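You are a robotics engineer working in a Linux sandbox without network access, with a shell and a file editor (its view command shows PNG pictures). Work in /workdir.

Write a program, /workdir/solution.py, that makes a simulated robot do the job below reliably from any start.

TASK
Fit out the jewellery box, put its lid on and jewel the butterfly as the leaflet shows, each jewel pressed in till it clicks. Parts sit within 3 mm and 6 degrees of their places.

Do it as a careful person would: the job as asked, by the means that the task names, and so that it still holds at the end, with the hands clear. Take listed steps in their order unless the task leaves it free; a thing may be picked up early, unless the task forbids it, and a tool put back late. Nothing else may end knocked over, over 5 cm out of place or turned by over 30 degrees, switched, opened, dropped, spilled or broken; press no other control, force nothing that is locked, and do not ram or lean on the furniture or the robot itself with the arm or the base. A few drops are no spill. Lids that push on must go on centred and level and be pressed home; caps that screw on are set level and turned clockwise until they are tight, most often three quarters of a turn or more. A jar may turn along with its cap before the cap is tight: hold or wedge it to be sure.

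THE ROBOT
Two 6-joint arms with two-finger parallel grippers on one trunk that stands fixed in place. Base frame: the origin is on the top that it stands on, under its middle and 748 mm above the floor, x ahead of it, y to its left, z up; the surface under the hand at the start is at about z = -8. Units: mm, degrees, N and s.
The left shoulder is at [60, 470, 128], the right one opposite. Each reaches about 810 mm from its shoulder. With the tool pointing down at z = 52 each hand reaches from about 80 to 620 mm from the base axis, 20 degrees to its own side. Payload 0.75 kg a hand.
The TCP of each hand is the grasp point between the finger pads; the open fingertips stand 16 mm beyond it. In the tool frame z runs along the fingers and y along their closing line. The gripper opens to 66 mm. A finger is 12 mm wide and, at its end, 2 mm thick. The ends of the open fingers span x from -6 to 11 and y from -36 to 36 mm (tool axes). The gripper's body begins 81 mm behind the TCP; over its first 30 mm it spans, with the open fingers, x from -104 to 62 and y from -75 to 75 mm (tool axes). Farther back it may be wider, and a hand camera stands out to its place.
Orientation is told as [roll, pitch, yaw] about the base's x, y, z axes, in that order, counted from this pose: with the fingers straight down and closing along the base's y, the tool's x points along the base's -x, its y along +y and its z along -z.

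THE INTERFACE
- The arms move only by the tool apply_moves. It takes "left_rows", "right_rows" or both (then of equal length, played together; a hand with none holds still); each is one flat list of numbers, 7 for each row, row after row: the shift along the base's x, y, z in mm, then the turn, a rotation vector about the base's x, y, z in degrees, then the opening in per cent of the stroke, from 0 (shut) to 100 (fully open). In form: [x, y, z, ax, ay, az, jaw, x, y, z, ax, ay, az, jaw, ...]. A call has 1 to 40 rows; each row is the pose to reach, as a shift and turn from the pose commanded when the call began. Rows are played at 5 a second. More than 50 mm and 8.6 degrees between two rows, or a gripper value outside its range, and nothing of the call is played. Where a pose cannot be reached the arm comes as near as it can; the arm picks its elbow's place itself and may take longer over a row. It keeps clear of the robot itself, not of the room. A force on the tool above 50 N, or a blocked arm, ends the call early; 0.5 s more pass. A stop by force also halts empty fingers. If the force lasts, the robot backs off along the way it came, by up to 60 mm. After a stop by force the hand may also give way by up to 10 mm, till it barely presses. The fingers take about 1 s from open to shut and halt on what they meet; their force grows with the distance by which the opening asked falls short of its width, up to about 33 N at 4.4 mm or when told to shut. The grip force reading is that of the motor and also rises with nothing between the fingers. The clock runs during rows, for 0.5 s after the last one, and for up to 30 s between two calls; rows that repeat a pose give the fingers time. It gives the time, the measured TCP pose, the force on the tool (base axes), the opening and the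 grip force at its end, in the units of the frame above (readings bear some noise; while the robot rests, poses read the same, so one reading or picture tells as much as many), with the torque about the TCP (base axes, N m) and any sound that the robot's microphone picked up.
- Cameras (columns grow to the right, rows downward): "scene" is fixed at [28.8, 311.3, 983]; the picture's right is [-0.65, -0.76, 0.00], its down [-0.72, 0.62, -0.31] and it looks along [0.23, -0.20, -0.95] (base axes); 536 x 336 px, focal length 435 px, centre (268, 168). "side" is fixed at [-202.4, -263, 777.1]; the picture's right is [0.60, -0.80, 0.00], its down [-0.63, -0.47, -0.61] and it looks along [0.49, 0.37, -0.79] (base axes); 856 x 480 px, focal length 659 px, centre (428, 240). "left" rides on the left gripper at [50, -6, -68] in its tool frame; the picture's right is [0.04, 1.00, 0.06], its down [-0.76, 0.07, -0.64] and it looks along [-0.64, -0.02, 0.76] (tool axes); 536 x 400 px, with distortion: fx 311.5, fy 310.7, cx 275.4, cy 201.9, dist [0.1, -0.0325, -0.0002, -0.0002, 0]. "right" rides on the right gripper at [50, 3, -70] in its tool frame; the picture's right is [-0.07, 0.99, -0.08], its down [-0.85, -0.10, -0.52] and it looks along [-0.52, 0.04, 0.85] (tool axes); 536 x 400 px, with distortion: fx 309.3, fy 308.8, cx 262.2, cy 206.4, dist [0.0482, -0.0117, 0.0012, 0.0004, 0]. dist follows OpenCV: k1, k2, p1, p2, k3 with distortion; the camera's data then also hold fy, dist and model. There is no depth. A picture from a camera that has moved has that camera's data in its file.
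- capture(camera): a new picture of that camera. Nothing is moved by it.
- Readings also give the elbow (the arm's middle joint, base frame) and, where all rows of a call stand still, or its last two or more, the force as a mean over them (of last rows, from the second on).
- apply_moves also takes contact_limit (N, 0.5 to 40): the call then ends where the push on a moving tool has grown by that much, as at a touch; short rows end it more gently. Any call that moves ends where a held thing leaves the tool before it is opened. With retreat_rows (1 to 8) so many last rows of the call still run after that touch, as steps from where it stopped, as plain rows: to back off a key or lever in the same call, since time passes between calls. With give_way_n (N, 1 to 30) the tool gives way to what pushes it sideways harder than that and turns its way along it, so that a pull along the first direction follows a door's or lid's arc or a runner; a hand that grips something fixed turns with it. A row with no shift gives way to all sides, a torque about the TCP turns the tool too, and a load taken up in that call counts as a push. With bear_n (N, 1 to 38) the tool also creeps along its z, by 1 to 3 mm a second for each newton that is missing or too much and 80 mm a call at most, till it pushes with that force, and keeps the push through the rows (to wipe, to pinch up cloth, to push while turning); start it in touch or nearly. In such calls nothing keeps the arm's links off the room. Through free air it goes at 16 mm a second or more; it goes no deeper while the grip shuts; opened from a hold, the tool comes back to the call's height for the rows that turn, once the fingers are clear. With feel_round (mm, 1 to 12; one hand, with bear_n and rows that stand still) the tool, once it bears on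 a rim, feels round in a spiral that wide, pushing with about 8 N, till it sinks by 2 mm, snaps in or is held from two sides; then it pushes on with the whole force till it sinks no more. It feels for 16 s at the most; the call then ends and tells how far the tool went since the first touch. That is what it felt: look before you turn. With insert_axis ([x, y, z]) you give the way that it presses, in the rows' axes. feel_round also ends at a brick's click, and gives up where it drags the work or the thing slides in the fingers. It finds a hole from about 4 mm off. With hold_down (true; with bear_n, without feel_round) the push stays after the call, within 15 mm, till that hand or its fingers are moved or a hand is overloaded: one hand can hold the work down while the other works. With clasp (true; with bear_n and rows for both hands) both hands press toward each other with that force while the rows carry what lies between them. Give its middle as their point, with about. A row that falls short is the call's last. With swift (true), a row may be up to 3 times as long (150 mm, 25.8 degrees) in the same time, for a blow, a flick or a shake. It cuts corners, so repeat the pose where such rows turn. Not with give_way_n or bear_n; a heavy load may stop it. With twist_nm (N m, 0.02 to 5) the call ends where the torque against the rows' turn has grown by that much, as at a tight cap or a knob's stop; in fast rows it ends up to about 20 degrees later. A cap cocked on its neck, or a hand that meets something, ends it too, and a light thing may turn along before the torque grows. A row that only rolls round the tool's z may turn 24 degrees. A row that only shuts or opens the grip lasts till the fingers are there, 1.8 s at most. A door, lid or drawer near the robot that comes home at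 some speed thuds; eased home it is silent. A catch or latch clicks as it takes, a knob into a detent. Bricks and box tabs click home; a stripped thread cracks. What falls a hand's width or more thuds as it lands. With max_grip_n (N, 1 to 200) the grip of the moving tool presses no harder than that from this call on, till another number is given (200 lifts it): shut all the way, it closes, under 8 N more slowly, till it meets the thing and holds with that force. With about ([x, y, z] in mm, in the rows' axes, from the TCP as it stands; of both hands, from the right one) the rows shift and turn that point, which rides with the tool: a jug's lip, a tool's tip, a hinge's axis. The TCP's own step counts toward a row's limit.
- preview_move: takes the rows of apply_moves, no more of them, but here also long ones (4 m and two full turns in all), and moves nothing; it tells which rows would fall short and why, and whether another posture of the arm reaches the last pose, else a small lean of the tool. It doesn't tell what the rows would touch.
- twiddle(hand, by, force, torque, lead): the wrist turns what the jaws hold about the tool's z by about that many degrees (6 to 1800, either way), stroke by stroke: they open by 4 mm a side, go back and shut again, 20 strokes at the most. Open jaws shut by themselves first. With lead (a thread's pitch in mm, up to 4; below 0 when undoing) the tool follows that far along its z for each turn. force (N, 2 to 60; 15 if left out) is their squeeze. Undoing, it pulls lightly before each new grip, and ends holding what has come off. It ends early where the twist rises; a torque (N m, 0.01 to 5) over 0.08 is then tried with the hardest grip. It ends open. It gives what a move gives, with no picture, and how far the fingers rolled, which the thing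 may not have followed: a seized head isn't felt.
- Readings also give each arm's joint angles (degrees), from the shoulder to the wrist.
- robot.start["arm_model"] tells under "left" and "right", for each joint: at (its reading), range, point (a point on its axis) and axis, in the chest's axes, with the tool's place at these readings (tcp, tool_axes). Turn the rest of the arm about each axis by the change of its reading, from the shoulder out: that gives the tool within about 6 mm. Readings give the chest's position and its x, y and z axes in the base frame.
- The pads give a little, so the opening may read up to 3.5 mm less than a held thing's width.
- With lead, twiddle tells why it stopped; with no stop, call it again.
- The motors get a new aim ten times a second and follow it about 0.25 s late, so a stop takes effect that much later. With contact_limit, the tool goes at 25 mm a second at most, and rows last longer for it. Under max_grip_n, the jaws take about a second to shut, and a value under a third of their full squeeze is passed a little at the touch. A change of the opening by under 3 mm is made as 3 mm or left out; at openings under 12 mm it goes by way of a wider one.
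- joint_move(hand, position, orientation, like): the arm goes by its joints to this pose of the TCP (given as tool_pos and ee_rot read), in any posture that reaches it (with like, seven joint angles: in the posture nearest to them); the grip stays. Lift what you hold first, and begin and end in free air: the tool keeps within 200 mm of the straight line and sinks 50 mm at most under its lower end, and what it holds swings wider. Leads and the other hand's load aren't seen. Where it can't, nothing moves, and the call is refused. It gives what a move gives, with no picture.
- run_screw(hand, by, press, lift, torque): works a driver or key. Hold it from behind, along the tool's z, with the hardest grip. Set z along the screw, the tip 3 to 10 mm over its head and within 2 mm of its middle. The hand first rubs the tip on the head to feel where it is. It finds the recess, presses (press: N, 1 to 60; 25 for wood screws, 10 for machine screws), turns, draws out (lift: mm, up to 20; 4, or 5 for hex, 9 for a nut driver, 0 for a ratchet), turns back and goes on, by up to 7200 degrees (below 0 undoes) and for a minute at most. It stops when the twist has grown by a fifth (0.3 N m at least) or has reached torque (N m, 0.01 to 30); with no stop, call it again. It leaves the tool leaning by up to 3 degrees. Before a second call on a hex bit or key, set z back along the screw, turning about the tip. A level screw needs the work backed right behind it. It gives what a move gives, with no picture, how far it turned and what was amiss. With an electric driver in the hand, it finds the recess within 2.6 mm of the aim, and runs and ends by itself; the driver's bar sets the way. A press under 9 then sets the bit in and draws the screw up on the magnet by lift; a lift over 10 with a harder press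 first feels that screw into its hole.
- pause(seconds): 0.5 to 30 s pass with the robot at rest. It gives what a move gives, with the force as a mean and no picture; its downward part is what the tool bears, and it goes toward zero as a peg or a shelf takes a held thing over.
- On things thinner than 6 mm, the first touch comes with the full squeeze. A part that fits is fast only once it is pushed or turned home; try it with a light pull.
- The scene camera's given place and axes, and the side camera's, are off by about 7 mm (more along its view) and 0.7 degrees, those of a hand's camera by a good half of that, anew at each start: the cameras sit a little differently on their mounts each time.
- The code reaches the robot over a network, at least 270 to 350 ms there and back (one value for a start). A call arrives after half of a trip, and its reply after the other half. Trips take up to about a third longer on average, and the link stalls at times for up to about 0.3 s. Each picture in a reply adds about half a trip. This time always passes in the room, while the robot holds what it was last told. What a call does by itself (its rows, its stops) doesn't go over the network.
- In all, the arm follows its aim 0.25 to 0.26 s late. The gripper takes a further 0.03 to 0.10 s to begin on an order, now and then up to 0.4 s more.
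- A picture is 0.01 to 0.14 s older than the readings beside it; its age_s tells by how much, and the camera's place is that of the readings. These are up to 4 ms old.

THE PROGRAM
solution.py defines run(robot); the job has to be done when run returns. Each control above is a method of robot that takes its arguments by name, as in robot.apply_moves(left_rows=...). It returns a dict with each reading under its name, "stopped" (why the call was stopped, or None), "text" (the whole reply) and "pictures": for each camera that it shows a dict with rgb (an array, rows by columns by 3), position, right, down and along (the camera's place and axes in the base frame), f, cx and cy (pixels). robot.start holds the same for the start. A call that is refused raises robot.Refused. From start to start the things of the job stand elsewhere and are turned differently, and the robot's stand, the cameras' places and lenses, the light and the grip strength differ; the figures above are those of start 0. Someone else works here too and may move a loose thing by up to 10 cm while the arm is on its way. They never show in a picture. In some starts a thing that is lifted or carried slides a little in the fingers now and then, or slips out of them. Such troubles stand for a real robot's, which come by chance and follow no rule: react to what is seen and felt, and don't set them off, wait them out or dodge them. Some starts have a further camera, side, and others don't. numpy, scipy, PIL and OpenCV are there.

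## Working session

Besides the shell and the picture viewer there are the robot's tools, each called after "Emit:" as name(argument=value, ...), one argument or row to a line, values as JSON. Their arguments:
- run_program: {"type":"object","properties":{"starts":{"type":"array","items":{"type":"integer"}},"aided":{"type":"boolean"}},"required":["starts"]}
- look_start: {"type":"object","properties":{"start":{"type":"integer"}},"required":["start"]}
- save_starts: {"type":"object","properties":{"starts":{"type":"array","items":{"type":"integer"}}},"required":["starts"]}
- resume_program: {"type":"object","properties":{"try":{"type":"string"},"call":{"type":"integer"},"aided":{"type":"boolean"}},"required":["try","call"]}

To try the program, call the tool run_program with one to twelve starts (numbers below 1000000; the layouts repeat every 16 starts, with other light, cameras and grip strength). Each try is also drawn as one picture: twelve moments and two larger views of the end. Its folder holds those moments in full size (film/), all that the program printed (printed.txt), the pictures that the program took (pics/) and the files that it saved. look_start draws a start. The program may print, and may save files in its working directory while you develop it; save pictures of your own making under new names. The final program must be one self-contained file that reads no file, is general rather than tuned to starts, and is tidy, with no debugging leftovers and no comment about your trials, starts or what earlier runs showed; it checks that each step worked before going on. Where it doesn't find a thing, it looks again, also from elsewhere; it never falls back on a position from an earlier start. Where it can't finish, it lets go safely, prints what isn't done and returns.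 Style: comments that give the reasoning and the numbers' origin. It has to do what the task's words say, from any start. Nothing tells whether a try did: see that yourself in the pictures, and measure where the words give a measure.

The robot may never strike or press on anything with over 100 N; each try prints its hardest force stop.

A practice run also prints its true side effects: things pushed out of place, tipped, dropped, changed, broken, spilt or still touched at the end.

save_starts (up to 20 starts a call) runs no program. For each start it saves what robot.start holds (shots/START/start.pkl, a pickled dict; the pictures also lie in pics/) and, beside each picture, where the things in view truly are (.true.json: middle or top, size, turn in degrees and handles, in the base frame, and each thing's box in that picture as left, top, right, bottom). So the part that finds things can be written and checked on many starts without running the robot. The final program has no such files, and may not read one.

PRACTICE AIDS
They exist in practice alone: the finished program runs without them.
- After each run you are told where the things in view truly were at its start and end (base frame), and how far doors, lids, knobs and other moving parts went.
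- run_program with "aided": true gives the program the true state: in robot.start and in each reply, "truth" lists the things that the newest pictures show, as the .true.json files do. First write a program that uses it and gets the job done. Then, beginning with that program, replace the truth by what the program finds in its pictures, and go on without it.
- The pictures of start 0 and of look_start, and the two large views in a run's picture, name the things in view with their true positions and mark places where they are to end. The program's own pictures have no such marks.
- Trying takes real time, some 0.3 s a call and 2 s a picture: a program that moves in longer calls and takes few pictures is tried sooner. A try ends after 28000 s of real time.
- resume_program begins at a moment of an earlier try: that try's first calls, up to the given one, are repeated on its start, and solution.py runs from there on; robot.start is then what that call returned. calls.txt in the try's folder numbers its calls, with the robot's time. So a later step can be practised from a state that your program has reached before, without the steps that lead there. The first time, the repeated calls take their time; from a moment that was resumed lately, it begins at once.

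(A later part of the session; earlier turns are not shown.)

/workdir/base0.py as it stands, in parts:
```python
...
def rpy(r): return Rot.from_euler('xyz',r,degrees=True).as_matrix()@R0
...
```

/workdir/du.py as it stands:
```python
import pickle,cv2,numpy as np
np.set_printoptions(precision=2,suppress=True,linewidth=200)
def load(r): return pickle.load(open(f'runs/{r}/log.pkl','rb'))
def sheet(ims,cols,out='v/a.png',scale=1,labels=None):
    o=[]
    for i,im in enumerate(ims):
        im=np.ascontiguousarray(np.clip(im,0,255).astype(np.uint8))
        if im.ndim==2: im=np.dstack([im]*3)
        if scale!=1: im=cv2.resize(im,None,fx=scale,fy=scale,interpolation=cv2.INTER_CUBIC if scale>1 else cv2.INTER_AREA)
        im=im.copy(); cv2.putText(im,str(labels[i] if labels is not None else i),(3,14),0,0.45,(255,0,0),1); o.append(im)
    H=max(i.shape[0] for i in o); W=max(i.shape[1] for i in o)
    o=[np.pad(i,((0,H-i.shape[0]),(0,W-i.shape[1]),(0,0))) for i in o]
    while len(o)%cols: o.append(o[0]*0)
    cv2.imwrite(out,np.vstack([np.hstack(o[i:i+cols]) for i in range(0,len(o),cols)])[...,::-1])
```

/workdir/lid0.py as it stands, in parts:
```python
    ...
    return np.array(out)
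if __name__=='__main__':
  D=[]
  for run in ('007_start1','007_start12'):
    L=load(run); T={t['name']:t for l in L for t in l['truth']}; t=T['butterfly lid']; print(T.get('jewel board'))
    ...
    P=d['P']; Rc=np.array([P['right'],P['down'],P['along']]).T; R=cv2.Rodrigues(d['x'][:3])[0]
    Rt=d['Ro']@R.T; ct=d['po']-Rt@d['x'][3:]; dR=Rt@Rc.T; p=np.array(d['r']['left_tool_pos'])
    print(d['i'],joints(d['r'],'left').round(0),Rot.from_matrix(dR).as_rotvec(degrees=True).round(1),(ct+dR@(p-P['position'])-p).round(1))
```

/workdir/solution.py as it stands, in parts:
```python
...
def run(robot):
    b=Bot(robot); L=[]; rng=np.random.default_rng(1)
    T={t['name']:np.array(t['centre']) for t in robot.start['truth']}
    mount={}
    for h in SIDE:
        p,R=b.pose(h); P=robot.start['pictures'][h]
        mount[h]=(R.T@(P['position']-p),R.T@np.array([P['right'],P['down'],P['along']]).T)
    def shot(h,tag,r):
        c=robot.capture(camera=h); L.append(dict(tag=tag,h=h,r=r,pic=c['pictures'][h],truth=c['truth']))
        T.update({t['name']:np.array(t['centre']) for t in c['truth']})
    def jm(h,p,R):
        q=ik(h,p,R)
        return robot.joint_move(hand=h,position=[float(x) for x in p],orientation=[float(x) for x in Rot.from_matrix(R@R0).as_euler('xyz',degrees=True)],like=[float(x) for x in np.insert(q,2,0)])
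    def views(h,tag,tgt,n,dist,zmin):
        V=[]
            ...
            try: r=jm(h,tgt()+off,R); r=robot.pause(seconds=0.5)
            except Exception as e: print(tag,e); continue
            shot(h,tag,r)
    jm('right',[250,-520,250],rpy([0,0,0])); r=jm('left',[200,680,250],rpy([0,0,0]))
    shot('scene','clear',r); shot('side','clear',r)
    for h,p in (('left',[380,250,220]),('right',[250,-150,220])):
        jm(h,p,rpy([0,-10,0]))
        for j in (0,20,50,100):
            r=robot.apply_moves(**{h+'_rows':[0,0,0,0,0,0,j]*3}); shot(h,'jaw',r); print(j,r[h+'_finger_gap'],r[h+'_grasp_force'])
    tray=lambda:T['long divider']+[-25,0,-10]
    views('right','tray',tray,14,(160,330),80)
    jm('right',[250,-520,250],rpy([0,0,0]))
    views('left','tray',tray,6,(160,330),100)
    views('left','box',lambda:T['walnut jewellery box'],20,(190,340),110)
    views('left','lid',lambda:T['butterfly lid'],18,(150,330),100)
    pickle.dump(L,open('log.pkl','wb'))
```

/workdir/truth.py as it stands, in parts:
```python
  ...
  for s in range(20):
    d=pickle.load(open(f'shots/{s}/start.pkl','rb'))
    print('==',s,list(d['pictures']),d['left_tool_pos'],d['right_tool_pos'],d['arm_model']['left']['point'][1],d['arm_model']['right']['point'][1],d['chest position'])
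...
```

View /workdir/v/a.png

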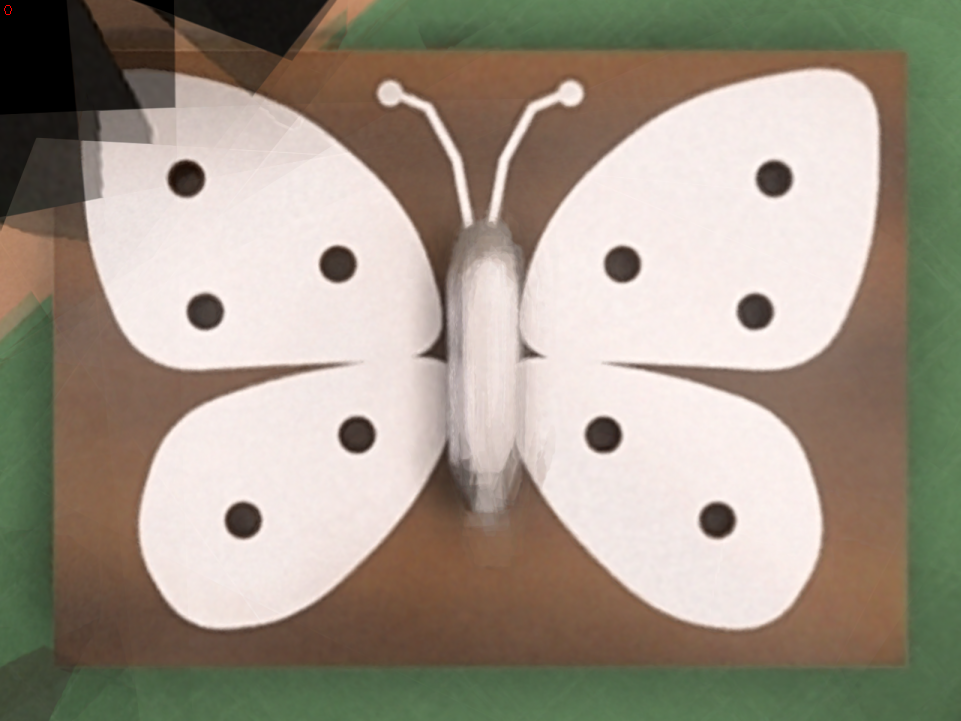

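```bash
cd /workdir && mkdir -p src
cat > src/10_geometry.py <<'E'
import itertools

import cv2
import numpy as np
from scipy.optimize import least_squares
from scipy.spatial.transform import Rotation

# ---------------------------------------------------------------------------------------------
# Geometry. Lengths are in mm and angles in degrees; a pose is a 4 x 4 matrix.
# ---------------------------------------------------------------------------------------------

X, Y, Z = np.eye(3)


def unit(v):
    v = np.asarray(v, float)
    return v / np.maximum(np.linalg.norm(v, axis=-1, keepdims=True), 1e-9)


def norm(v):
    return np.linalg.norm(v, axis=-1)


def wrap(angle, period=360.0):
    return (angle + period / 2) % period - period / 2


def rot_y(angle):
    c, s = np.cos(np.radians(angle)), np.sin(np.radians(angle))
    return np.array([[c, 0, s], [0, 1, 0], [-s, 0, c]])


def rot_z(angle):
    c, s = np.cos(np.radians(angle)), np.sin(np.radians(angle))
    return np.array([[c, -s, 0], [s, c, 0], [0, 0, 1]])


def rot(vector):
    return cv2.Rodrigues(np.radians(np.asarray(vector, float)))[0]


def rot_vector(R):
    return Rotation.from_matrix(R).as_rotvec(degrees=True)


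def pose(position=(0, 0, 0), R=np.eye(3)):
    T = np.eye(4)
    T[:3, :3], T[:3, 3] = R, position
    return T


def inverse(T):
    return pose(-T[:3, :3].T @ T[:3, 3], T[:3, :3].T)


def apply(T, points):
    return np.asarray(points, float) @ T[:3, :3].T + T[:3, 3]


def shifted(T, shift):
    return pose(T[:3, 3] + shift, T[:3, :3])


def twist_pose(twist):
    """The pose for a shift and a rotation vector, six numbers."""
    return pose(twist[:3], rot(twist[3:]))


def pose_twist(T):
    return np.r_[T[:3, 3], rot_vector(T[:3, :3])]


def heading(vector):
    return np.degrees(np.arctan2(vector[1], vector[0]))


def angle_between(a, b):
    return np.degrees(np.arccos(np.clip(unit(a) @ unit(b), -1, 1)))


def grid(xs, ys, zs=(0,)):
    return np.array(list(itertools.product(xs, ys, zs)), float)


def ring(radius, count, z=0.0):
    a = np.arange(count) * 2 * np.pi / count
    return np.c_[radius * np.cos(a), radius * np.sin(a), np.full(count, z)]

E
cat > src/30_view.py <<'E'

# ---------------------------------------------------------------------------------------------
# Pictures, and fitting the edges of a known shape to them.
# ---------------------------------------------------------------------------------------------

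class View:
    """A picture with its lens, and the best guess of where the camera was."""

    def __init__(self, picture):
        self.rgb = np.asarray(picture["rgb"], np.float32)
        self.focal = np.array([picture["f"], picture.get("fy", picture["f"])])
        # The given centre counts from the picture's corner, OpenCV from the first pixel's middle.
        self.centre = np.array([picture["cx"], picture["cy"]]) - 0.5
        self.dist = np.array(picture.get("dist", np.zeros(5)), float)
        axes = np.array([picture["right"], picture["down"], picture["along"]]).T
        self.pose = pose(picture["position"], Rotation.from_matrix(axes).as_matrix())
        self.free = np.ones(self.rgb.shape[:2], np.uint8)      # 0 where the hand hides the room

    def pixels(self, points):
        """Where points of the camera's frame appear; those far out of sight land off the picture."""
        depth = np.maximum(points[..., 2], 1.0)
        x, y = points[..., 0] / depth, points[..., 1] / depth
        k1, k2, p1, p2 = self.dist[:4]
        r2 = np.minimum(x * x + y * y, 2.0)
        bend = 1 + k1 * r2 + k2 * r2 * r2 + 2 * np.clip(p1 * y + p2 * x, -0.05, 0.05)
        return np.stack([x * bend + p2 * r2, y * bend + p1 * r2], -1) * self.focal + self.centre

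    def project(self, points):
        return self.pixels(apply(inverse(self.pose), points))

    def rays(self, pixels):
        lens = np.array([[self.focal[0], 0, self.centre[0]], [0, self.focal[1], self.centre[1]], [0, 0, 1]])
        flat = cv2.undistortPoints(np.array(pixels, float).reshape(-1, 1, 2), lens, self.dist)[:, 0]
        return unit(np.c_[flat, np.ones(len(flat))] @ self.pose[:3, :3].T)

    def on_plane(self, pixels, z):
        rays, eye = self.rays(pixels), self.pose[:3, 3]
        return eye + rays * ((z - eye[2]) / np.minimum(rays[:, 2:], -1e-3))

    def shows(self, pixels):
        return sample(self.free, pixels, cv2.INTER_NEAREST) > 0


def sample(image, pixels, how=cv2.INTER_LINEAR):
    """The image's values at an array of pixel positions; 0 outside it."""
    where = np.asarray(pixels, np.float32)
    shape = where.shape[:-1] + image.shape[2:]
    if where.size == 0:
        return np.zeros(shape, image.dtype)
    where = np.clip(where, -99, 9999).reshape(len(where) if where.ndim > 2 else 1, -1, 2)
    return cv2.remap(image, where, None, how).reshape(shape)


def edge_candidates(view, pixels, normals, signs, reach):
    """The steps in colour along each normal: (offsets in pixels, strengths from 0 to 1).

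    A sign tells that the brightness has to rise (1) or fall (-1) along the normal; 0 takes any step.
    """
    offsets = np.arange(-reach - 1.5, reach + 1.6, 0.5)
    line = pixels[:, None] + offsets[:, None] * normals[:, None]
    beside = normals[:, None, ::-1] * [1, -1]
    profile = sum(sample(view.rgb, line + k * beside, cv2.INTER_CUBIC) for k in (-1, 0, 1)) / 3
    step = profile[:, 3:] - profile[:, :-3]
    # Dark wood shows only faint steps, so they are measured against the brightness there.
    step /= np.sqrt(cv2.blur(profile.mean(2), (15, 1))[:, 1:-2, None].clip(0) + 20)
    size = np.where(signs[:, None] == 0, norm(step) / np.sqrt(3), step.mean(2) * signs[:, None])
    seen = view.shows(line)
    before, here, after = size[:, :-2], size[:, 1:-1], size[:, 2:]
    peak = (here > before) & (here >= after) & (here > 0.25) & seen[:, :-5] & seen[:, 5:]
    fine = 0.25 * (before - after) / np.minimum(before - 2 * here + after, -1e-6)
    strength = np.where(peak, here ** 2 / (here ** 2 + 1.0), 0)
    best = np.argsort(-strength, axis=1)[:, :5]
    return (np.take_along_axis(offsets[2:-3] + 0.25 + fine * peak, best, 1),
            np.take_along_axis(strength, best, 1))


class Fit:
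    """What fit_edges found: the values, how well the pictures fix them, and the share of edges seen."""

    def __init__(self, values, information, found, sought):
        self.values, self.information, self.found = values, information, found
        self.share = found / max(sought, 1)


def fit_edges(targets, covariance, reaches, start=None):
    """Adjust some values till the edges of shapes fall on steps in the pictures.

    A target is (view, edges, place): place(values) is the shape's pose in the camera's frame, and
    edges(eye) gives the points, directions and signs of the edges that an eye at that point of the
    shape's frame sees. The values are expected near zero, with that covariance. Every point is drawn
    to all steps near it, softly; the reach (pixels) and the softness shrink from round to round.
    """
    prior = np.linalg.inv(covariance)
    count = len(prior)
    values = np.zeros(count) if start is None else np.array(start, float)
    information, found, sought = np.zeros_like(prior), 0, 0
    for reach in reaches:
        rows, offsets, strengths = [], [], []
        for view, edges, place in targets:
            T = place(values)
            points, directions, signs = edges(inverse(T)[:3, 3])
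            pixels = view.pixels(apply(T, points))
            along = view.pixels(apply(T, points + 0.1 * directions)) - pixels
            normals = unit(along)[:, ::-1] * [1, -1]
            keep = view.shows(pixels - 2 * normals) & view.shows(pixels + 2 * normals)
            if keep.sum() < 3:
                continue
            points, pixels, normals = points[keep], pixels[keep], normals[keep]
            moves = [view.pixels(apply(place(values + 0.01 * e), points)) - pixels for e in np.eye(count)]
            rows.append(np.einsum("kni,ni->nk", np.array(moves), normals) / 0.01)
            offset, strength = edge_candidates(view, pixels, normals, signs[keep], reach)
            offsets.append(offset)
            strengths.append(strength)
        if not rows:
            return Fit(values, np.zeros_like(prior), 0, 0)
        rows, offsets, strengths = np.vstack(rows), np.vstack(offsets), np.vstack(strengths)
        change = np.zeros(count)
        for softness in np.geomspace(reach / 2, reach / 4, 8):
            miss = offsets - (rows @ change)[:, None]
            pull = strengths * np.exp(-0.5 * (miss / softness) ** 2)
            pull /= pull.sum(1, keepdims=True) + 0.3
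            # Neighbouring points err together, so each counts as if it were a pixel or more off.
            pull /= max(softness, 1.0) ** 2
            information = rows.T @ (rows * pull.sum(1, keepdims=True))
            change = np.linalg.solve(information + prior, rows.T @ (pull * offsets).sum(1) - prior @ values)
        values = values + change
        hits = (np.abs(offsets - (rows @ change)[:, None]) < 1.0) & (strengths > 0.1)
        found, sought = hits.any(1).sum(), len(rows)
    return Fit(values, information, found, sought)


def line_edges(corners, sign=0, spacing=4.0, closed=False):
    """Edge points along a chain of corners. Sign 1: brighter on the left of the way, as it is seen."""
    corners = np.array(corners, float)
    points, directions = [], []
    for a, b in zip(corners, np.roll(corners, -1, 0) if closed else corners[1:]):
        count = max(1, round(norm(b - a) / spacing))
        points += [a + (b - a) * (k + 0.5) / count for k in range(count)]
        directions += [unit(b - a)] * count
    return np.array(points), np.array(directions), np.full(len(points), sign)


def rectangle_edges(half_x, half_y, z, sign=0, spacing=4.0):
    corners = [(half_x, half_y, z), (-half_x, half_y, z), (-half_x, -half_y, z), (half_x, -half_y, z)]
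    return line_edges(corners, sign, spacing, closed=True)


def circle_edges(centre, radius, count, sign=0):
    spokes = ring(1, count)
    return np.asarray(centre) + radius * spokes, np.cross(Z, spokes), np.full(count, sign)


def join(*edges):
    return tuple(np.concatenate(part) for part in zip(*edges))


def select(edges, keep):
    return tuple(part[keep] for part in edges)


def unhidden(edges, eye, blocks):
    """Those edge points that no block (lowest corner, highest corner) hides from the eye."""
    points = edges[0]
    ray = eye - points + 1e-9
    keep = np.ones(len(points), bool)
    for low, high in blocks:
        a, b = (np.add(low, 0.1) - points) / ray, (np.add(high, -0.1) - points) / ray
        keep &= np.minimum(a, b).max(1).clip(0) > np.maximum(a, b).min(1)
    return select(edges, keep)

E
cat > build.py <<'E'
import glob,sys
src='\n'.join(open(f).read().rstrip('\n')+'\n' for f in sorted(glob.glob('src/*.py')))
open('sol.py','w').write(src)
extra=''.join('\n\n'+open(f).read() for f in sys.argv[1:])
open('solution.py','w').write(src+extra)
E
python3 build.py; cat > box0.py <<'E'
from du import *; from sol import *
def box_edges(eye,t=8,fl=8):
    a,b=90-t,65-t
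    E=[rectangle_edges(90,65,50),rectangle_edges(a,b,50),rectangle_edges(a,b,fl,1),rectangle_edges(90,65,0,-1,8)]
    E+=[line_edges([(sx*90,sy*65,0),(sx*90,sy*65,50)]) for sx in(-1,1) for sy in(-1,1)]
    B=[((-90,-65,0),(90,-b,50)),((-90,b,0),(90,65,50)),((-90,-65,0),(-a,65,50)),((a,-65,0),(90,65,50)),((-90,-65,0),(90,65,fl))]
    return unhidden(join(*E),eye,B)
def draw(v,T,edges,s=1):
    im=cv2.resize(v.rgb,None,fx=s,fy=s); 
    for u in v.pixels(apply(T,edges(inverse(T)[:3,3])[0])): cv2.circle(im,tuple(np.round(((u+.5)*s-.5)*16).astype(int)),12,(255,255,0),-1,cv2.LINE_AA,4)
    return im
def tex(D,o,ex,ey,w,h,res=8,minc=0.3):
    gx,gy=np.meshgrid(np.arange(0,w+.01,1/res),np.arange(0,h+.01,1/res)); G=np.array(o)+gx[...,None]*ex+gy[...,None]*ey; A=[]
    for v,T in D:
        e=inverse(T)[:3,3]-G.mean((0,1))
        if unit(e)@np.cross(ey,ex)<minc: continue
        u=v.pixels(apply(T,G)); a=sample(v.rgb,u,cv2.INTER_CUBIC); a[~v.shows(u)]=np.nan; A.append(a)
    return np.nan_to_num(np.nanmedian(A,0)) if A else G*0
if __name__=='__main__':
  out=[];ims=[]
  for run in ('007_start1','007_start12'):
    L=load(run); T={t['name']:t for l in L for t in l['truth']}; t=T['walnut jewellery box']
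    W=pose(np.array(t['centre'])-[0,0,25],rot_z(t['yaw']))
    for i,l in enumerate(L):
        if l['tag']!='box': continue
        v=View(l['pic']); T0=inverse(v.pose)@W; best=None
        for st in grid([-10,0,10],[-10,0,10]):
            f=fit_edges([(v,box_edges,lambda x:T0@twist_pose(x))],np.diag([15,15,15,4,4,4.])**2,(24,12,6,3,2),np.r_[st,0,0,0])
            if best is None or f.found>best.found: best=f
        Tf=T0@twist_pose(best.values); print(i,best.values,round(best.share,2)) if i%6==0 or best.share<.5 else 0
        out.append(dict(run=run,i=i,v=v,T=Tf,W=W,r=l['r'],share=best.share))
  for t in (7,7.5,8,8.5,9,10):
    print(t,[ (fl,int(sum(fit_edges([(d['v'],lambda e:box_edges(e,t,fl),lambda x:d['T']@twist_pose(x))],np.eye(6)*9,(4,2,2)).found for d in out[::3]))) for fl in (4,5,6,7,8,9,10)])
  pickle.dump(out,open('box0.pkl','wb'))
  sheet([draw(d['v'],d['T'],box_edges) for d in out[::7]],3)
E
python3 box0.py
```

```text
30 [ -0.09 -10.38  -4.13  -1.59  -1.28   2.99] 0.9
36 [ -2.54 -13.49  -0.4   -2.96  -0.37   3.99] 0.91
42 [ -7.68 -13.09   2.15  -3.54   0.79   3.22] 0.85
48 [  8.28 -19.53  -4.28  -3.36  -2.54   3.1 ] 0.89
24 [ 13.41   5.4  -15.42   2.36   1.35  -3.67] 0.78
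30 [ 1.29  9.96  3.42  2.36  0.54 -3.18] 0.86
36 [ 4.36  9.72  0.09  0.98  0.52 -3.75] 0.8
42 [ 2.62  6.74  3.16  1.83 -0.07 -2.66] 0.78
7 [(4, 3553), (5, 3584), (6, 3576), (7, 3537), (8, 3475), (9, 3360), (10, 3289)]
7.5 [(4, 3630), (5, 3720), (6, 3707), (7, 3754), (8, 3756), (9, 3723), (10, 3520)]
8 [(4, 3795), (5, 3794), (6, 3826), (7, 3906), (8, 3993), (9, 3990), (10, 3908)]
8.5 [(4, 3846), (5, 3873), (6, 3870), (7, 3882), (8, 4034), (9, 4063), (10, 4065)]
9 [(4, 3729), (5, 3759), (6, 3738), (7, 3671), (8, 3824), (9, 4019), (10, 4054)]
10 [(4, 3485), (5, 3396), (6, 3402), (7, 3353), (8, 3311), (9, 3386), (10, 3470)]
```

View /workdir/v/a.png

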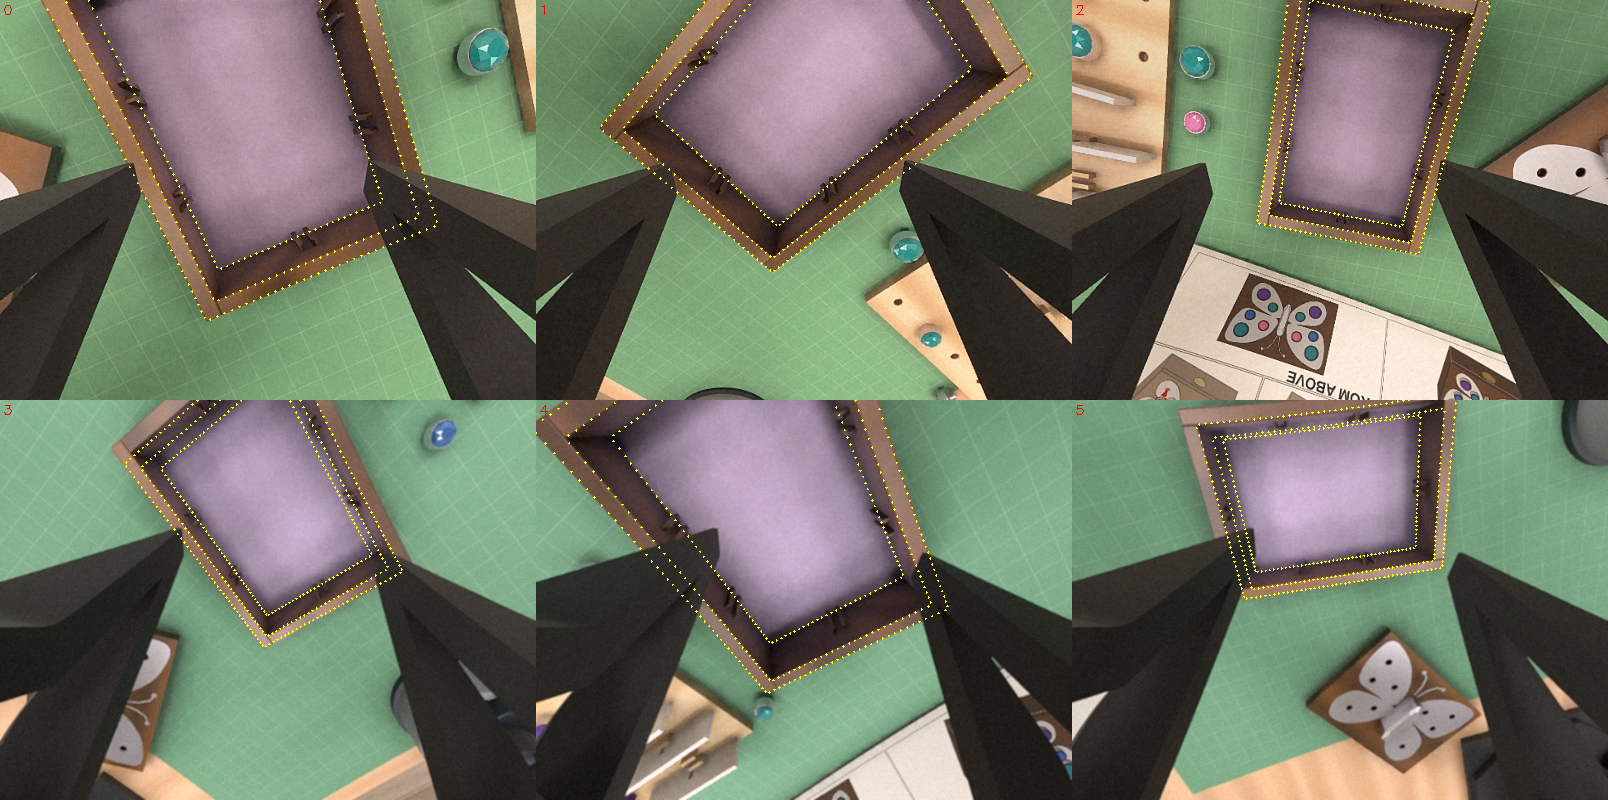

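```bash
cd /workdir && python3 - <<'E'
s=open('src/30_view.py').read()
s=s.replace("""    A sign tells that the brightness has to rise (1) or fall (-1) along the normal; 0 takes any step.
""","""    A sign tells what has to rise along the normal (or, with a minus, to fall).
""")
s=s.replace("""    size = np.where(signs[:, None] == 0, norm(step) / np.sqrt(3), step.mean(2) * signs[:, None])
""","""    size = np.einsum("nkc,nc->nk", step, CONTRASTS[np.abs(signs)] * np.sign(signs)[:, None])
    size = np.where(signs[:, None] == ANY, norm(step) / np.sqrt(3), size)
""")
s=s.replace("""class View:""","""# Kinds of edge, and the mix of red, green and blue that shows each.
ANY, BRIGHTER, REDDER, BLUER = range(4)
CONTRASTS = np.array([[0, 0, 0], [0.33, 0.33, 0.33], [0.9, -0.7, 0], [-0.6, 0, 0.9]])


class View:""",1)
open('src/30_view.py','w').write(s)
s=open('box0.py').read()
s=s.replace("t=8,fl=8","t=8,fl=9")
s=s.replace("E=[rectangle_edges(90,65,50),rectangle_edges(a,b,50),rectangle_edges(a,b,fl,1),rectangle_edges(90,65,0,-1,8)]",
"o=rectangle_edges(90,65,50); o=(o[0],o[1],np.where(((eye-o[0])*np.cross(o[1],Z)).sum(1)>0,1,2))\n    E=[o,rectangle_edges(a,b,50),rectangle_edges(a,b,fl,1),rectangle_edges(90,65,0,2,8)]")
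s=s.replace("  for t in (7,7.5,8,8.5,9,10):","  for t in (8,8.5,9):").replace("(4,5,6,7,8,9,10)","(8,8.5,9,9.5,10,11)")
s=s.replace("  sheet([draw(d['v'],d['T'],box_edges) for d in out[::7]],3)","""  D=[(d['v'],d['T']) for d in out if d['run']=='007_start1']
  g=lambda a:255*(a.clip(0)/255)**.6
  sheet([tex(D,(-100,75,50),X,-Y,200,150,4),g(tex(D,(-100,75,9),X,-Y,200,150,4)),g(tex(D,(-100,75,32),X,-Y,200,150,4)),g(np.vstack([tex(D,(-100,53,55),X,-Z,200,50,4),tex(D,(78,100,55),-Y,-Z,200,50,4),tex(D,(-78,-100,55),Y,-Z,200,50,4)]))],2)""")
open('box0.py','w').write(s)
E
python3 build.py; python3 box0.py 2>&1 | grep -v Warn
```

```text
30 [ -0.29 -10.46  -4.2   -1.6   -0.69   2.99] 0.83
36 [ -2.98 -13.89  -0.04  -3.25   0.24   4.  ] 0.87
42 [ -7.8  -13.25   1.82  -3.79   0.72   3.14] 0.82
48 [  7.91 -19.61  -3.86  -3.46  -2.05   3.  ] 0.87
24 [ 4.13  9.47  2.07  1.22  0.38 -3.61] 0.88
30 [ 1.21  9.76  3.19  2.13  0.69 -3.2 ] 0.85
36 [ 4.8  10.24  0.71  1.61  0.17 -3.67] 0.82
42 [ 2.44  6.83  3.53  1.81  0.71 -2.86] 0.74
8 [(8, 3964), (8.5, 3993), (9, 3998), (9.5, 3970), (10, 3911), (11, 3724)]
8.5 [(8, 4014), (8.5, 4087), (9, 4109), (9.5, 4116), (10, 4107), (11, 4031)]
9 [(8, 3680), (8.5, 3799), (9, 3926), (9.5, 3974), (10, 3994), (11, 3969)]
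```

View /workdir/v/a.png

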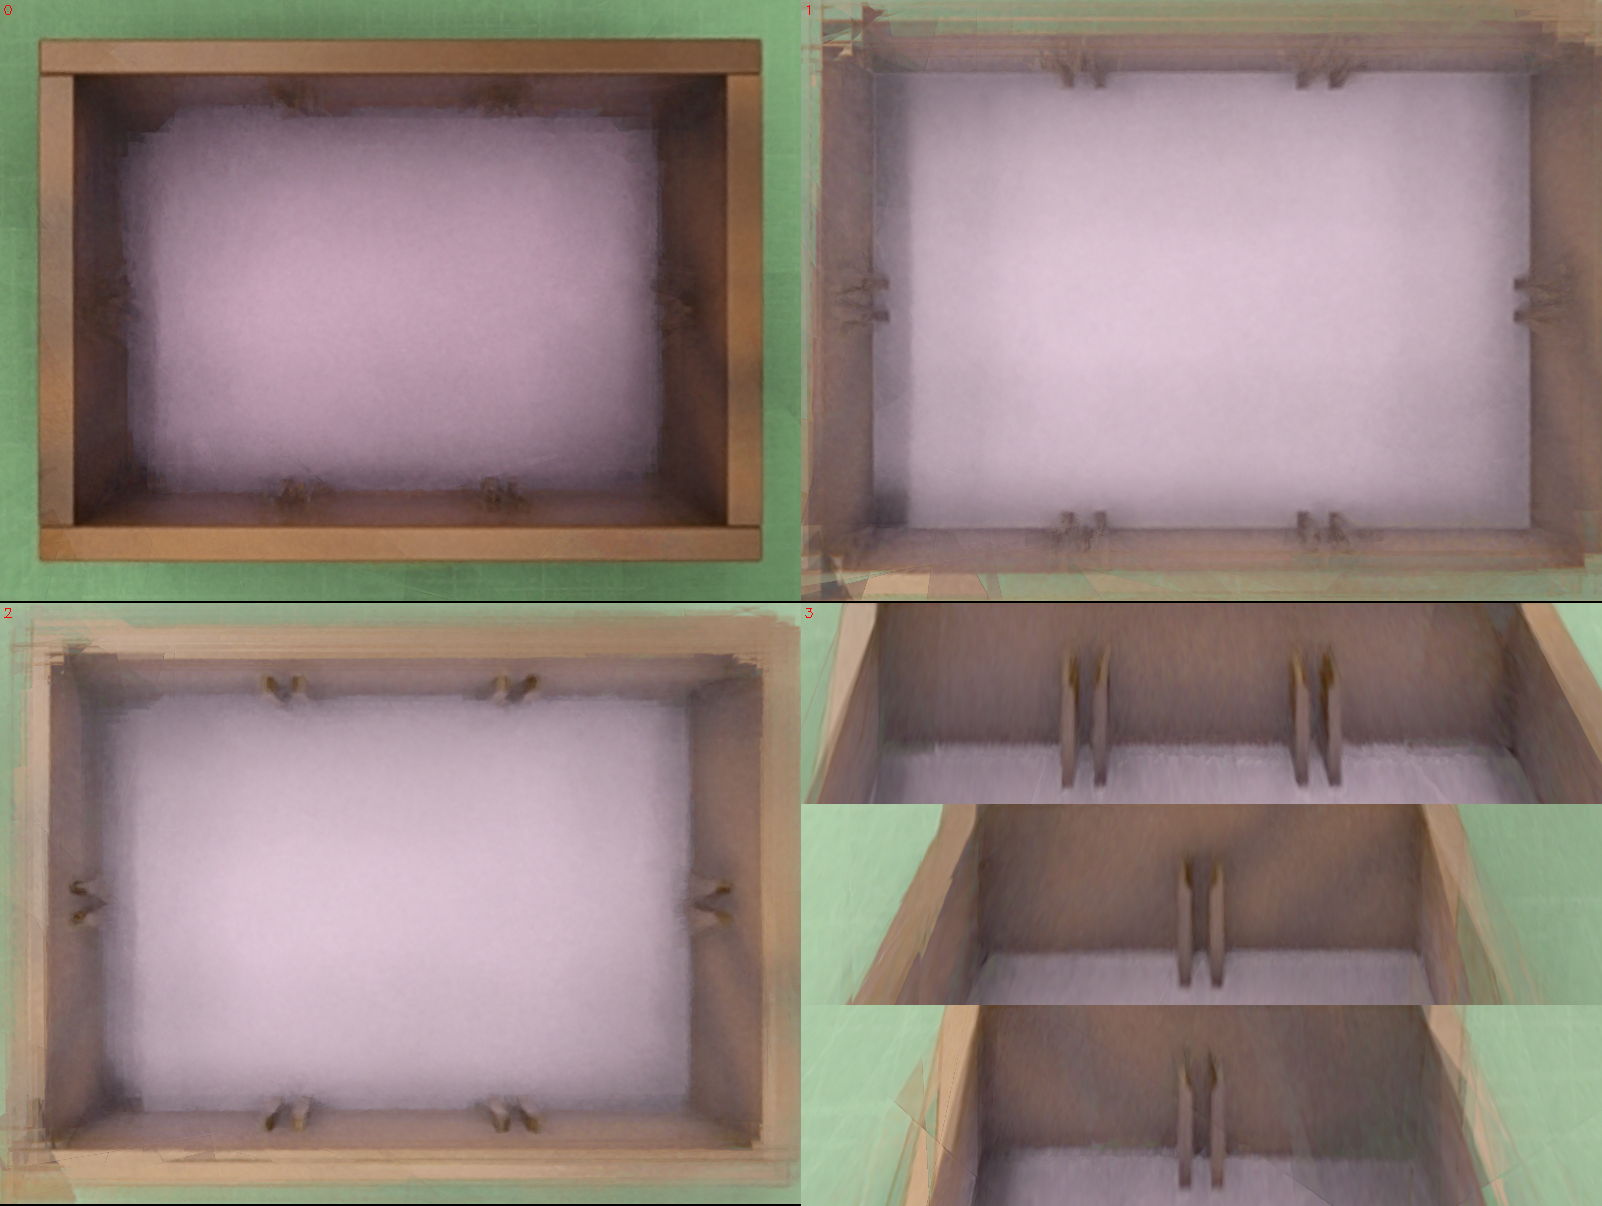

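```bash
cd /workdir
cat > fing0.py <<'E'
from du import *; from sol import *; from base0 import rpy; from box0 import draw
def mount(r,h,v): return inverse(pose(r[h+'_tool_pos'],rpy(r[h+'_ee_rot'])))@v.pose
L=load('007_start1'); v0,v1=View(L[3]['pic']),View(L[4]['pic']); M=mount(L[3]['r'],'left',v0); print(M)
v0.pose=M
def tri(a,b,d):
    ra,rb=v0.rays([a,b]); t=np.linalg.lstsq(np.c_[ra,-rb],-np.array([0,d,0.]),rcond=None)[0]; return M[:3,3]+ra*t[0]
f=lambda x,y,o:((x-o*616)/1.15,y/1.15)
print('B',tri(f(934,186,1),f(1591,185,2),10.05),'C',tri(f(933,221,1),f(1587,219,2),10.05),'E',tri(f(971,458,1),f(1667,458,2),10.05),'D',tri(f(484,285,0),f(1152,284,1),6.45))
G=[]
for s in range(20):
    d=pickle.load(open(f'shots/{s}/start.pkl','rb'))
    for h in('left','right'):
        v=View(d['pictures'][h]); g=[(v,d[h+'_finger_gap'])]
        if s in(1,12): g+=[(View(l['pic']),l['r'][h+'_finger_gap']) for l in load(f'007_start{s}') if l['tag']=='jaw' and l['h']==h and l['r'][h+'_finger_gap']>5]
        G.append([mount(d,h,v),g,np.zeros(6)])
def chain(p): return np.array([p[0:3],[p[3],p[4],p[5]],[p[6],p[14],p[5]],[p[7],p[15],p[8]],p[9:12]])
def edges(p,gap):
    c=chain(p)+[0,gap/2,0]; E=[]
    for m,sg in(([1,1,1],1),([1,-1,1],-1)):
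        cc=c*m
        for k,n in enumerate((24,3,12,30)):
            a,b=cc[k],cc[k+1]; E.append((a+(b-a)*((np.arange(n)+.5)/n)[:,None],np.tile(unit(b-a),(n,1)),np.full(n,-sg)))
    return join(*E)
p=np.array([17,24,-38, 6,2,16, 6,-6,16, -14,2,-48,0,0,0,0.]); p0=p.copy()
cov=np.diag([3,3,3,.3,.3,.3])**2
for it in range(9):
    Hs=np.eye(16)/25; bs=-(p-p0)/25; sh=[]
    for g in G:
        pl=lambda x:inverse(g[0]@twist_pose(x))
        ft=fit_edges([(v,lambda e,gap=gap:edges(p,gap),pl) for v,gap in g[1]],cov,(32,16,12) if it<3 else (32,16,8,4,2)); g[2]=ft.values; sh.append(ft.share)
        J=[];r=[]
        for v,gap in g[1]:
            P,D,S=edges(p,gap); T=pl(g[2]); u=v.pixels(apply(T,P)); n=unit(v.pixels(apply(T,P+.1*D))-u)[:,::-1]*[1,-1]
            o,st=edge_candidates(v,u,n,S,16 if it<2 else 6 if it<5 else 2); ok=st[:,0]>.7
            j=[((v.pixels(apply(T,edges(p+.01*e,gap)[0]))-u)*n).sum(1)/.01 for e in np.eye(16)]+[((v.pixels(apply(pl(g[2]+.01*e),P))-u)*n).sum(1)/.01 for e in np.eye(6)]
            J.append(np.array(j).T[ok]); r.append(o[ok,0])
        J=np.vstack(J); r=np.concatenate(r); A=J[:,:16];B=J[:,16:]; Ci=np.linalg.inv(B.T@B+np.linalg.inv(cov)); bb=B.T@r-np.linalg.inv(cov)@g[2]
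        Hs+=A.T@A-A.T@B@Ci@B.T@A; bs+=A.T@r-A.T@B@Ci@bb
    p=p+np.linalg.solve(Hs,bs)
print(chain(p),np.round(sh,2)); V=np.array([g[2] for g in G]); print(V.mean(0),V.std(0))
sheet([draw(g[1][k][0],inverse(g[0]@twist_pose(g[2])),lambda e:edges(p,g[1][k][1])) for g,k in((G[0],0),(G[2],1),(G[25],2))],3)
pickle.dump([g[0]@twist_pose(g[2]) for g in G],open('mounts.pkl','wb'))
E
python3 fing0.py
```

```text
[[  0.    -0.85  -0.53  46.34]
 [  1.    -0.02   0.04   1.59]
 [ -0.04  -0.53   0.85 -73.04]
 [  0.     0.     0.     1.  ]]
B [ 6.1   7.98 13.41] C [-4.78  8.02 15.11] E [ -4.09   8.88 -45.82] D [ 14.48  25.64 -35.11]
[[ 17.42  25.53 -37.21]
 [  6.66   1.53  16.75]
 [  6.57   0.12  16.75]
 [ -3.22  -0.03  16.44]
 [-25.05   6.1  -43.55]] [0.48 0.99 0.96 0.99 1.   1.   1.   1.   1.   1.   1.   1.   1.   0.99 1.   0.98 0.65 0.99 0.98 0.99 0.97 0.98 1.   1.   0.99 0.98 1.   1.   0.99 0.99 0.98 1.   0.97 1.   1.   1.   0.99 1.   1.
 0.99]
[ 0.21  0.04 -0.12 -0.02 -0.07 -0.01] [1.84 2.4  4.83 0.19 0.24 0.26]
```

View /workdir/v/a.png

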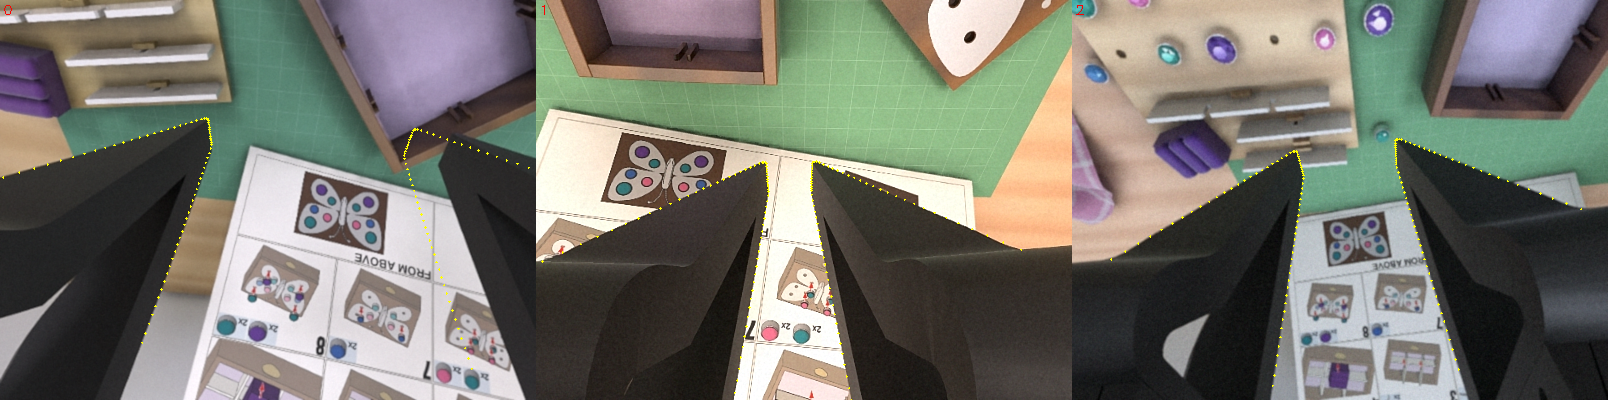

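```bash
cd /workdir && cat > wing0.py <<'E'
from du import *
M=np.load('lidtex.npy').astype('f'); b=M[...,2]; m=(b>150).astype(np.uint8); m[:,:800+8*10]=0
cs,_=cv2.findContours(m,cv2.RETR_EXTERNAL,cv2.CHAIN_APPROX_NONE); c=max(cs,key=len)[:,0]
P=np.c_[(c[:,0]-800)/8*1.013,((600-c[:,1])/8-.3)*1.013]
from scipy.interpolate import CubicSpline
for cen,sel in(((46,26),P[:,1]>-1-np.clip((P[:,0]-25)*.12,-2,5)),((39,-27),P[:,1]<-1-np.clip((P[:,0]-25)*.12,-2,5)))):
    Q=P[sel]-cen; a=np.degrees(np.arctan2(Q[:,1],Q[:,0]))%360; r=np.hypot(*Q.T)+.06
    ok=(P[sel][:,0]>12)&((np.abs(P[sel][:,1])>4)|(P[sel][:,0]>42))
    A=np.arange(0,360,10); R=np.interp(A,a,r,period=360).round(1); sp=CubicSpline(np.r_[A,360],np.r_[R,R[0]],bc_type='periodic')
    print(cen,R.tolist(),np.abs(sp(a)-r)[ok].max(),np.std((sp(a)-r)[ok]))
E
python3 wing0.py
```

```text
  File "/workdir/wing0.py", line 6
    for cen,sel in(((46,26),P[:,1]>-1-np.clip((P[:,0]-25)*.12,-2,5)),((39,-27),P[:,1]<-1-np.clip((P[:,0]-25)*.12,-2,5)))):
                                                                                                                        ^
SyntaxError: unmatched ')'
```

```bash
cd /workdir && sed -i 's/-2,5)))):/-2,5))):/' wing0.py && python3 wing0.py
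```

```text
(46, 26) [36.7, 38.3, 40.7, 44.0, 47.2, 45.6, 40.0, 35.3, 31.9, 29.5, 27.7, 26.5, 25.8, 25.5, 25.9, 26.9, 28.4, 30.4, 33.0, 36.0, 38.2, 41.5, 40.6, 35.8, 31.2, 28.9, 27.8, 27.6, 28.4, 30.1, 32.8, 35.0, 36.0, 35.7, 35.5, 35.9] 0.25857863413175863 0.07277091693862003
(39, -27) [31.9, 30.7, 29.7, 28.1, 26.5, 24.8, 23.6, 23.1, 23.1, 23.7, 25.0, 27.2, 31.7, 36.1, 37.7, 33.4, 30.8, 29.4, 26.7, 24.5, 22.7, 21.7, 21.1, 21.2, 21.7, 22.9, 24.5, 26.5, 29.0, 31.6, 34.6, 36.4, 36.4, 35.9, 35.1, 33.6] 0.2308888246287637 0.06445022984851183
```

```bash
cd /workdir && sed -i 's/^from scipy.optimize import least_squares/from scipy.interpolate import CubicSpline\nfrom scipy.optimize import least_squares/' src/10_geometry.py && cat > src/40_shapes.py <<'E'

# ---------------------------------------------------------------------------------------------
# The kit. Its sizes are measured from rectified hand-camera pictures of the parts.
# ---------------------------------------------------------------------------------------------

# Box: origin under its middle, x along it, the clasp toward -y. Pairs of ribs form 5 mm slots.
BOX_X, BOX_Y, BOX_TOP, WALL, FLOOR, SLOT_X = 90.0, 65.0, 50.0, 8.0, 9.0, 29.3
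INNER_X, INNER_Y = BOX_X - WALL, BOX_Y - WALL
BOX_BLOCKS = [((-BOX_X, -BOX_Y, 0), (BOX_X, -INNER_Y, BOX_TOP)), ((-BOX_X, INNER_Y, 0), (BOX_X, BOX_Y, BOX_TOP)),
              ((-BOX_X, -BOX_Y, 0), (-INNER_X, BOX_Y, BOX_TOP)), ((INNER_X, -BOX_Y, 0), (BOX_X, BOX_Y, BOX_TOP)),
              ((-BOX_X, -BOX_Y, 0), (BOX_X, BOX_Y, FLOOR))]

# Lid: origin in the middle of the wings' face, the head toward +y. The body is its handle.
LID_HOLES = np.array([(side * x, y, 0) for x, y in ((30, 20), (26, -16), (58, 10), (62, 38), (50, -34))
                      for side in (1, -1)], float)
HOLE_RADIUS = 3.85
HANDLE_BLOCK = ((-9, -36, 0), (9, 30, 23))
# A right wing: a point inside it, and the outline's distance from there at every 10 degrees.
WINGS = [((46, 26), [36.7, 38.3, 40.7, 44.0, 47.2, 45.6, 40.0, 35.3, 31.9, 29.5, 27.7, 26.5,
                     25.8, 25.5, 25.9, 26.9, 28.4, 30.4, 33.0, 36.0, 38.2, 41.5, 40.6, 35.8,
                     31.2, 28.9, 27.8, 27.6, 28.4, 30.1, 32.8, 35.0, 36.0, 35.7, 35.5, 35.9]),
         ((39, -27), [31.9, 30.7, 29.7, 28.1, 26.5, 24.8, 23.6, 23.1, 23.1, 23.7, 25.0, 27.2,
                      31.7, 36.1, 37.7, 33.4, 30.8, 29.4, 26.7, 24.5, 22.7, 21.7, 21.1, 21.2,
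                      21.7, 22.9, 24.5, 26.5, 29.0, 31.6, 34.6, 36.4, 36.4, 35.9, 35.1, 33.6])]

# Board on which the parts come: origin under its middle; it has loose holes for the jewels' pegs.
BOARD_X, BOARD_Y, BOARD_TOP = 102.0, 92.0, 11.0
BOARD_HOLES = grid((-84, -42, 0, 42, 84), (-72, -30), (BOARD_TOP,))

# Outline of the +y finger as its camera sees it (tool frame, jaws shut): back, tip, inner edge.
FINGER = np.array([(17.8, 25.5, -37.8), (7.0, 1.5, 16.1), (6.9, 0.1, 16.1), (-2.9, 0, 15.85), (-24.7, 6.1, -44.1)])
MIRROR_X, MIRROR_Y = np.array([-1, 1, 1]), np.array([1, -1, 1])


def with_mirror_image(edges, mirror):
    return join(edges, (edges[0] * mirror, -edges[1] * mirror, edges[2]))


def finger_edges(gap):
    return with_mirror_image(line_edges(FINGER + Y * gap / 2, -BRIGHTER, 1.5), MIRROR_Y)


def outer_rim_edges(eye, z):
    """The outer top edge of box or lid: against its own darker side where that shows, else the mat."""
    points, directions, _ = rectangle_edges(BOX_X, BOX_Y, z)
    side_shows = ((eye - points) * np.cross(directions, Z)).sum(1) > 0
    return points, directions, np.where(side_shows, BRIGHTER, REDDER)


def box_edges(eye):
    # The rim is rounded off, so its face looks 0.4 mm wider than the wall.
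    edges = [outer_rim_edges(eye, BOX_TOP), rectangle_edges(INNER_X - 0.4, INNER_Y - 0.4, BOX_TOP),
             rectangle_edges(INNER_X, INNER_Y, FLOOR, BRIGHTER), rectangle_edges(BOX_X, BOX_Y, 0, REDDER, 8)]
    edges += [line_edges([corner, corner + Z * BOX_TOP]) for corner in grid((-BOX_X, BOX_X), (-BOX_Y, BOX_Y))]
    return unhidden(join(*edges), eye, BOX_BLOCKS)


def wing_edges():
    edges = []
    for middle, radii in WINGS:
        outline = CubicSpline(np.arange(37) * 10, radii + radii[:1], bc_type="periodic")
        points = ring(1, 72) * outline(np.arange(72) * 5)[:, None] + (*middle, 0)
        directions = unit(np.roll(points, -1, 0) - np.roll(points, 1, 0))
        # Close to the body the wings run into each other and have no outline.
        keep = (points[:, 0] > 13) & ((np.abs(points[:, 1]) > 5) | (points[:, 0] > 44))
        edges.append(select((points, directions, np.full(72, BRIGHTER)), keep))
    return with_mirror_image(join(*edges), MIRROR_X)


BUTTERFLY = join(wing_edges(), *[circle_edges(hole, HOLE_RADIUS, 12, -BRIGHTER) for hole in LID_HOLES])


def lid_edges(eye):
    return unhidden(BUTTERFLY, eye, [HANDLE_BLOCK])


def board_edges(eye):
    return join(rectangle_edges(BOARD_X, BOARD_Y, BOARD_TOP),
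                *[circle_edges(hole, HOLE_RADIUS, 12, -BRIGHTER) for hole in BOARD_HOLES])
E
python3 build.py; cat > cal0.py <<'E'
from du import *; from sol import *; from box0 import draw,tex
import warnings; warnings.simplefilter('ignore')
out=[]
for run,bd in (('007_start1',(307,-86,-2,-94)),('007_start12',(316,-241.3,-8,-88.6))):
    L=load(run); T={t['name']:t for l in L for t in l['truth']}
    W={k:pose(np.array(T[n]['centre'])-[0,0,dz],rot_z(T[n]['yaw'])) for k,n,dz in(('box','walnut jewellery box',25),('lid','butterfly lid',2))}
    W['tray']=pose(bd[:3],rot_z(bd[3]))
    for i,l in enumerate(L):
        if l['tag'] not in W: continue
        ed=dict(box=box_edges,lid=lid_edges,tray=board_edges)[l['tag']]
        v=View(l['pic']); v.free=(v.rgb.max(2)>0).astype(np.uint8); T0=inverse(v.pose)@W[l['tag']]; best=None
        if l['tag']=='tray': v.free=1-cv2.dilate(cv2.morphologyEx((v.rgb.max(2)<75).astype(np.uint8),cv2.MORPH_OPEN,np.ones((15,15))),np.ones((9,9)))
        for st in grid([-12,0,12],[-12,0,12],[-8,8] if l['tag']=='tray' else [0]):
            f=fit_edges([(v,ed,lambda x:T0@twist_pose(x))],np.diag([15,15,15,4,4,4.])**2,(20,12,6,3,2,2),np.r_[st,0,0,0])
            if best is None or f.found>best.found: best=f
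        out.append(dict(run=run,i=i,v=v,h=l['h'],tag=l['tag'],T=T0@twist_pose(best.values),W=W[l['tag']],r=l['r'],share=best.share,info=best.information,rprev=L[i-1]['r']))
print([round(d['share'],2).item() for d in out])
pickle.dump(out,open('cal0.pkl','wb'))
D=lambda tag:[(d['v'],d['T']) for d in out if d['run']=='007_start1' and d['tag']==tag]
sheet([tex(D('tray'),(-110,100,11),X,-Y,220,200,4),tex(D('tray'),(-110,100,39),X,-Y,220,200,4)],2)
E
time python3 cal0.py
```

```text
[0.81, 0.78, 0.8, 0.8, 0.83, 0.79, 0.8, 0.79, 0.79, 0.82, 0.84, 0.82, 0.7, 0.84, 0.73, 0.76, 0.73, 0.76, 0.69, 0.82, 0.83, 0.92, 0.87, 0.93, 0.9, 0.96, 0.87, 0.84, 0.9, 0.87, 0.96, 0.81, 0.81, 0.86, 0.89, 0.83, 0.8, 0.85, 0.87, 0.88, 1.0, 1.0, 0.99, 0.96, 1.0, 0.99, 1.0, 1.0, 1.0, 1.0, 1.0, 1.0, 1.0, 0.99, 0.98, 0.98, 1.0, 1.0, 0.63, 0.63, 0.69, 0.74, 0.73, 0.55, 0.54, 0.71, 0.73, 0.57, 0.68, 0.5, 0.71, 0.75, 0.87, 0.87, 0.92, 0.81, 0.73, 0.79, 0.87, 0.78, 0.73, 0.82, 0.84, 0.89, 0.84, 0.87, 0.88, 0.77, 0.76, 0.81, 0.8, 0.76, 0.98, 0.95, 1.0, 0.96, 1.0, 1.0, 1.0, 0.94, 0.93, 0.93, 0.97, 0.99, 0.96, 0.97, 0.99, 1.0, 1.0, 1.0]
real	0m41.063s
user	0m37.429s
sys	0m2.773s
```

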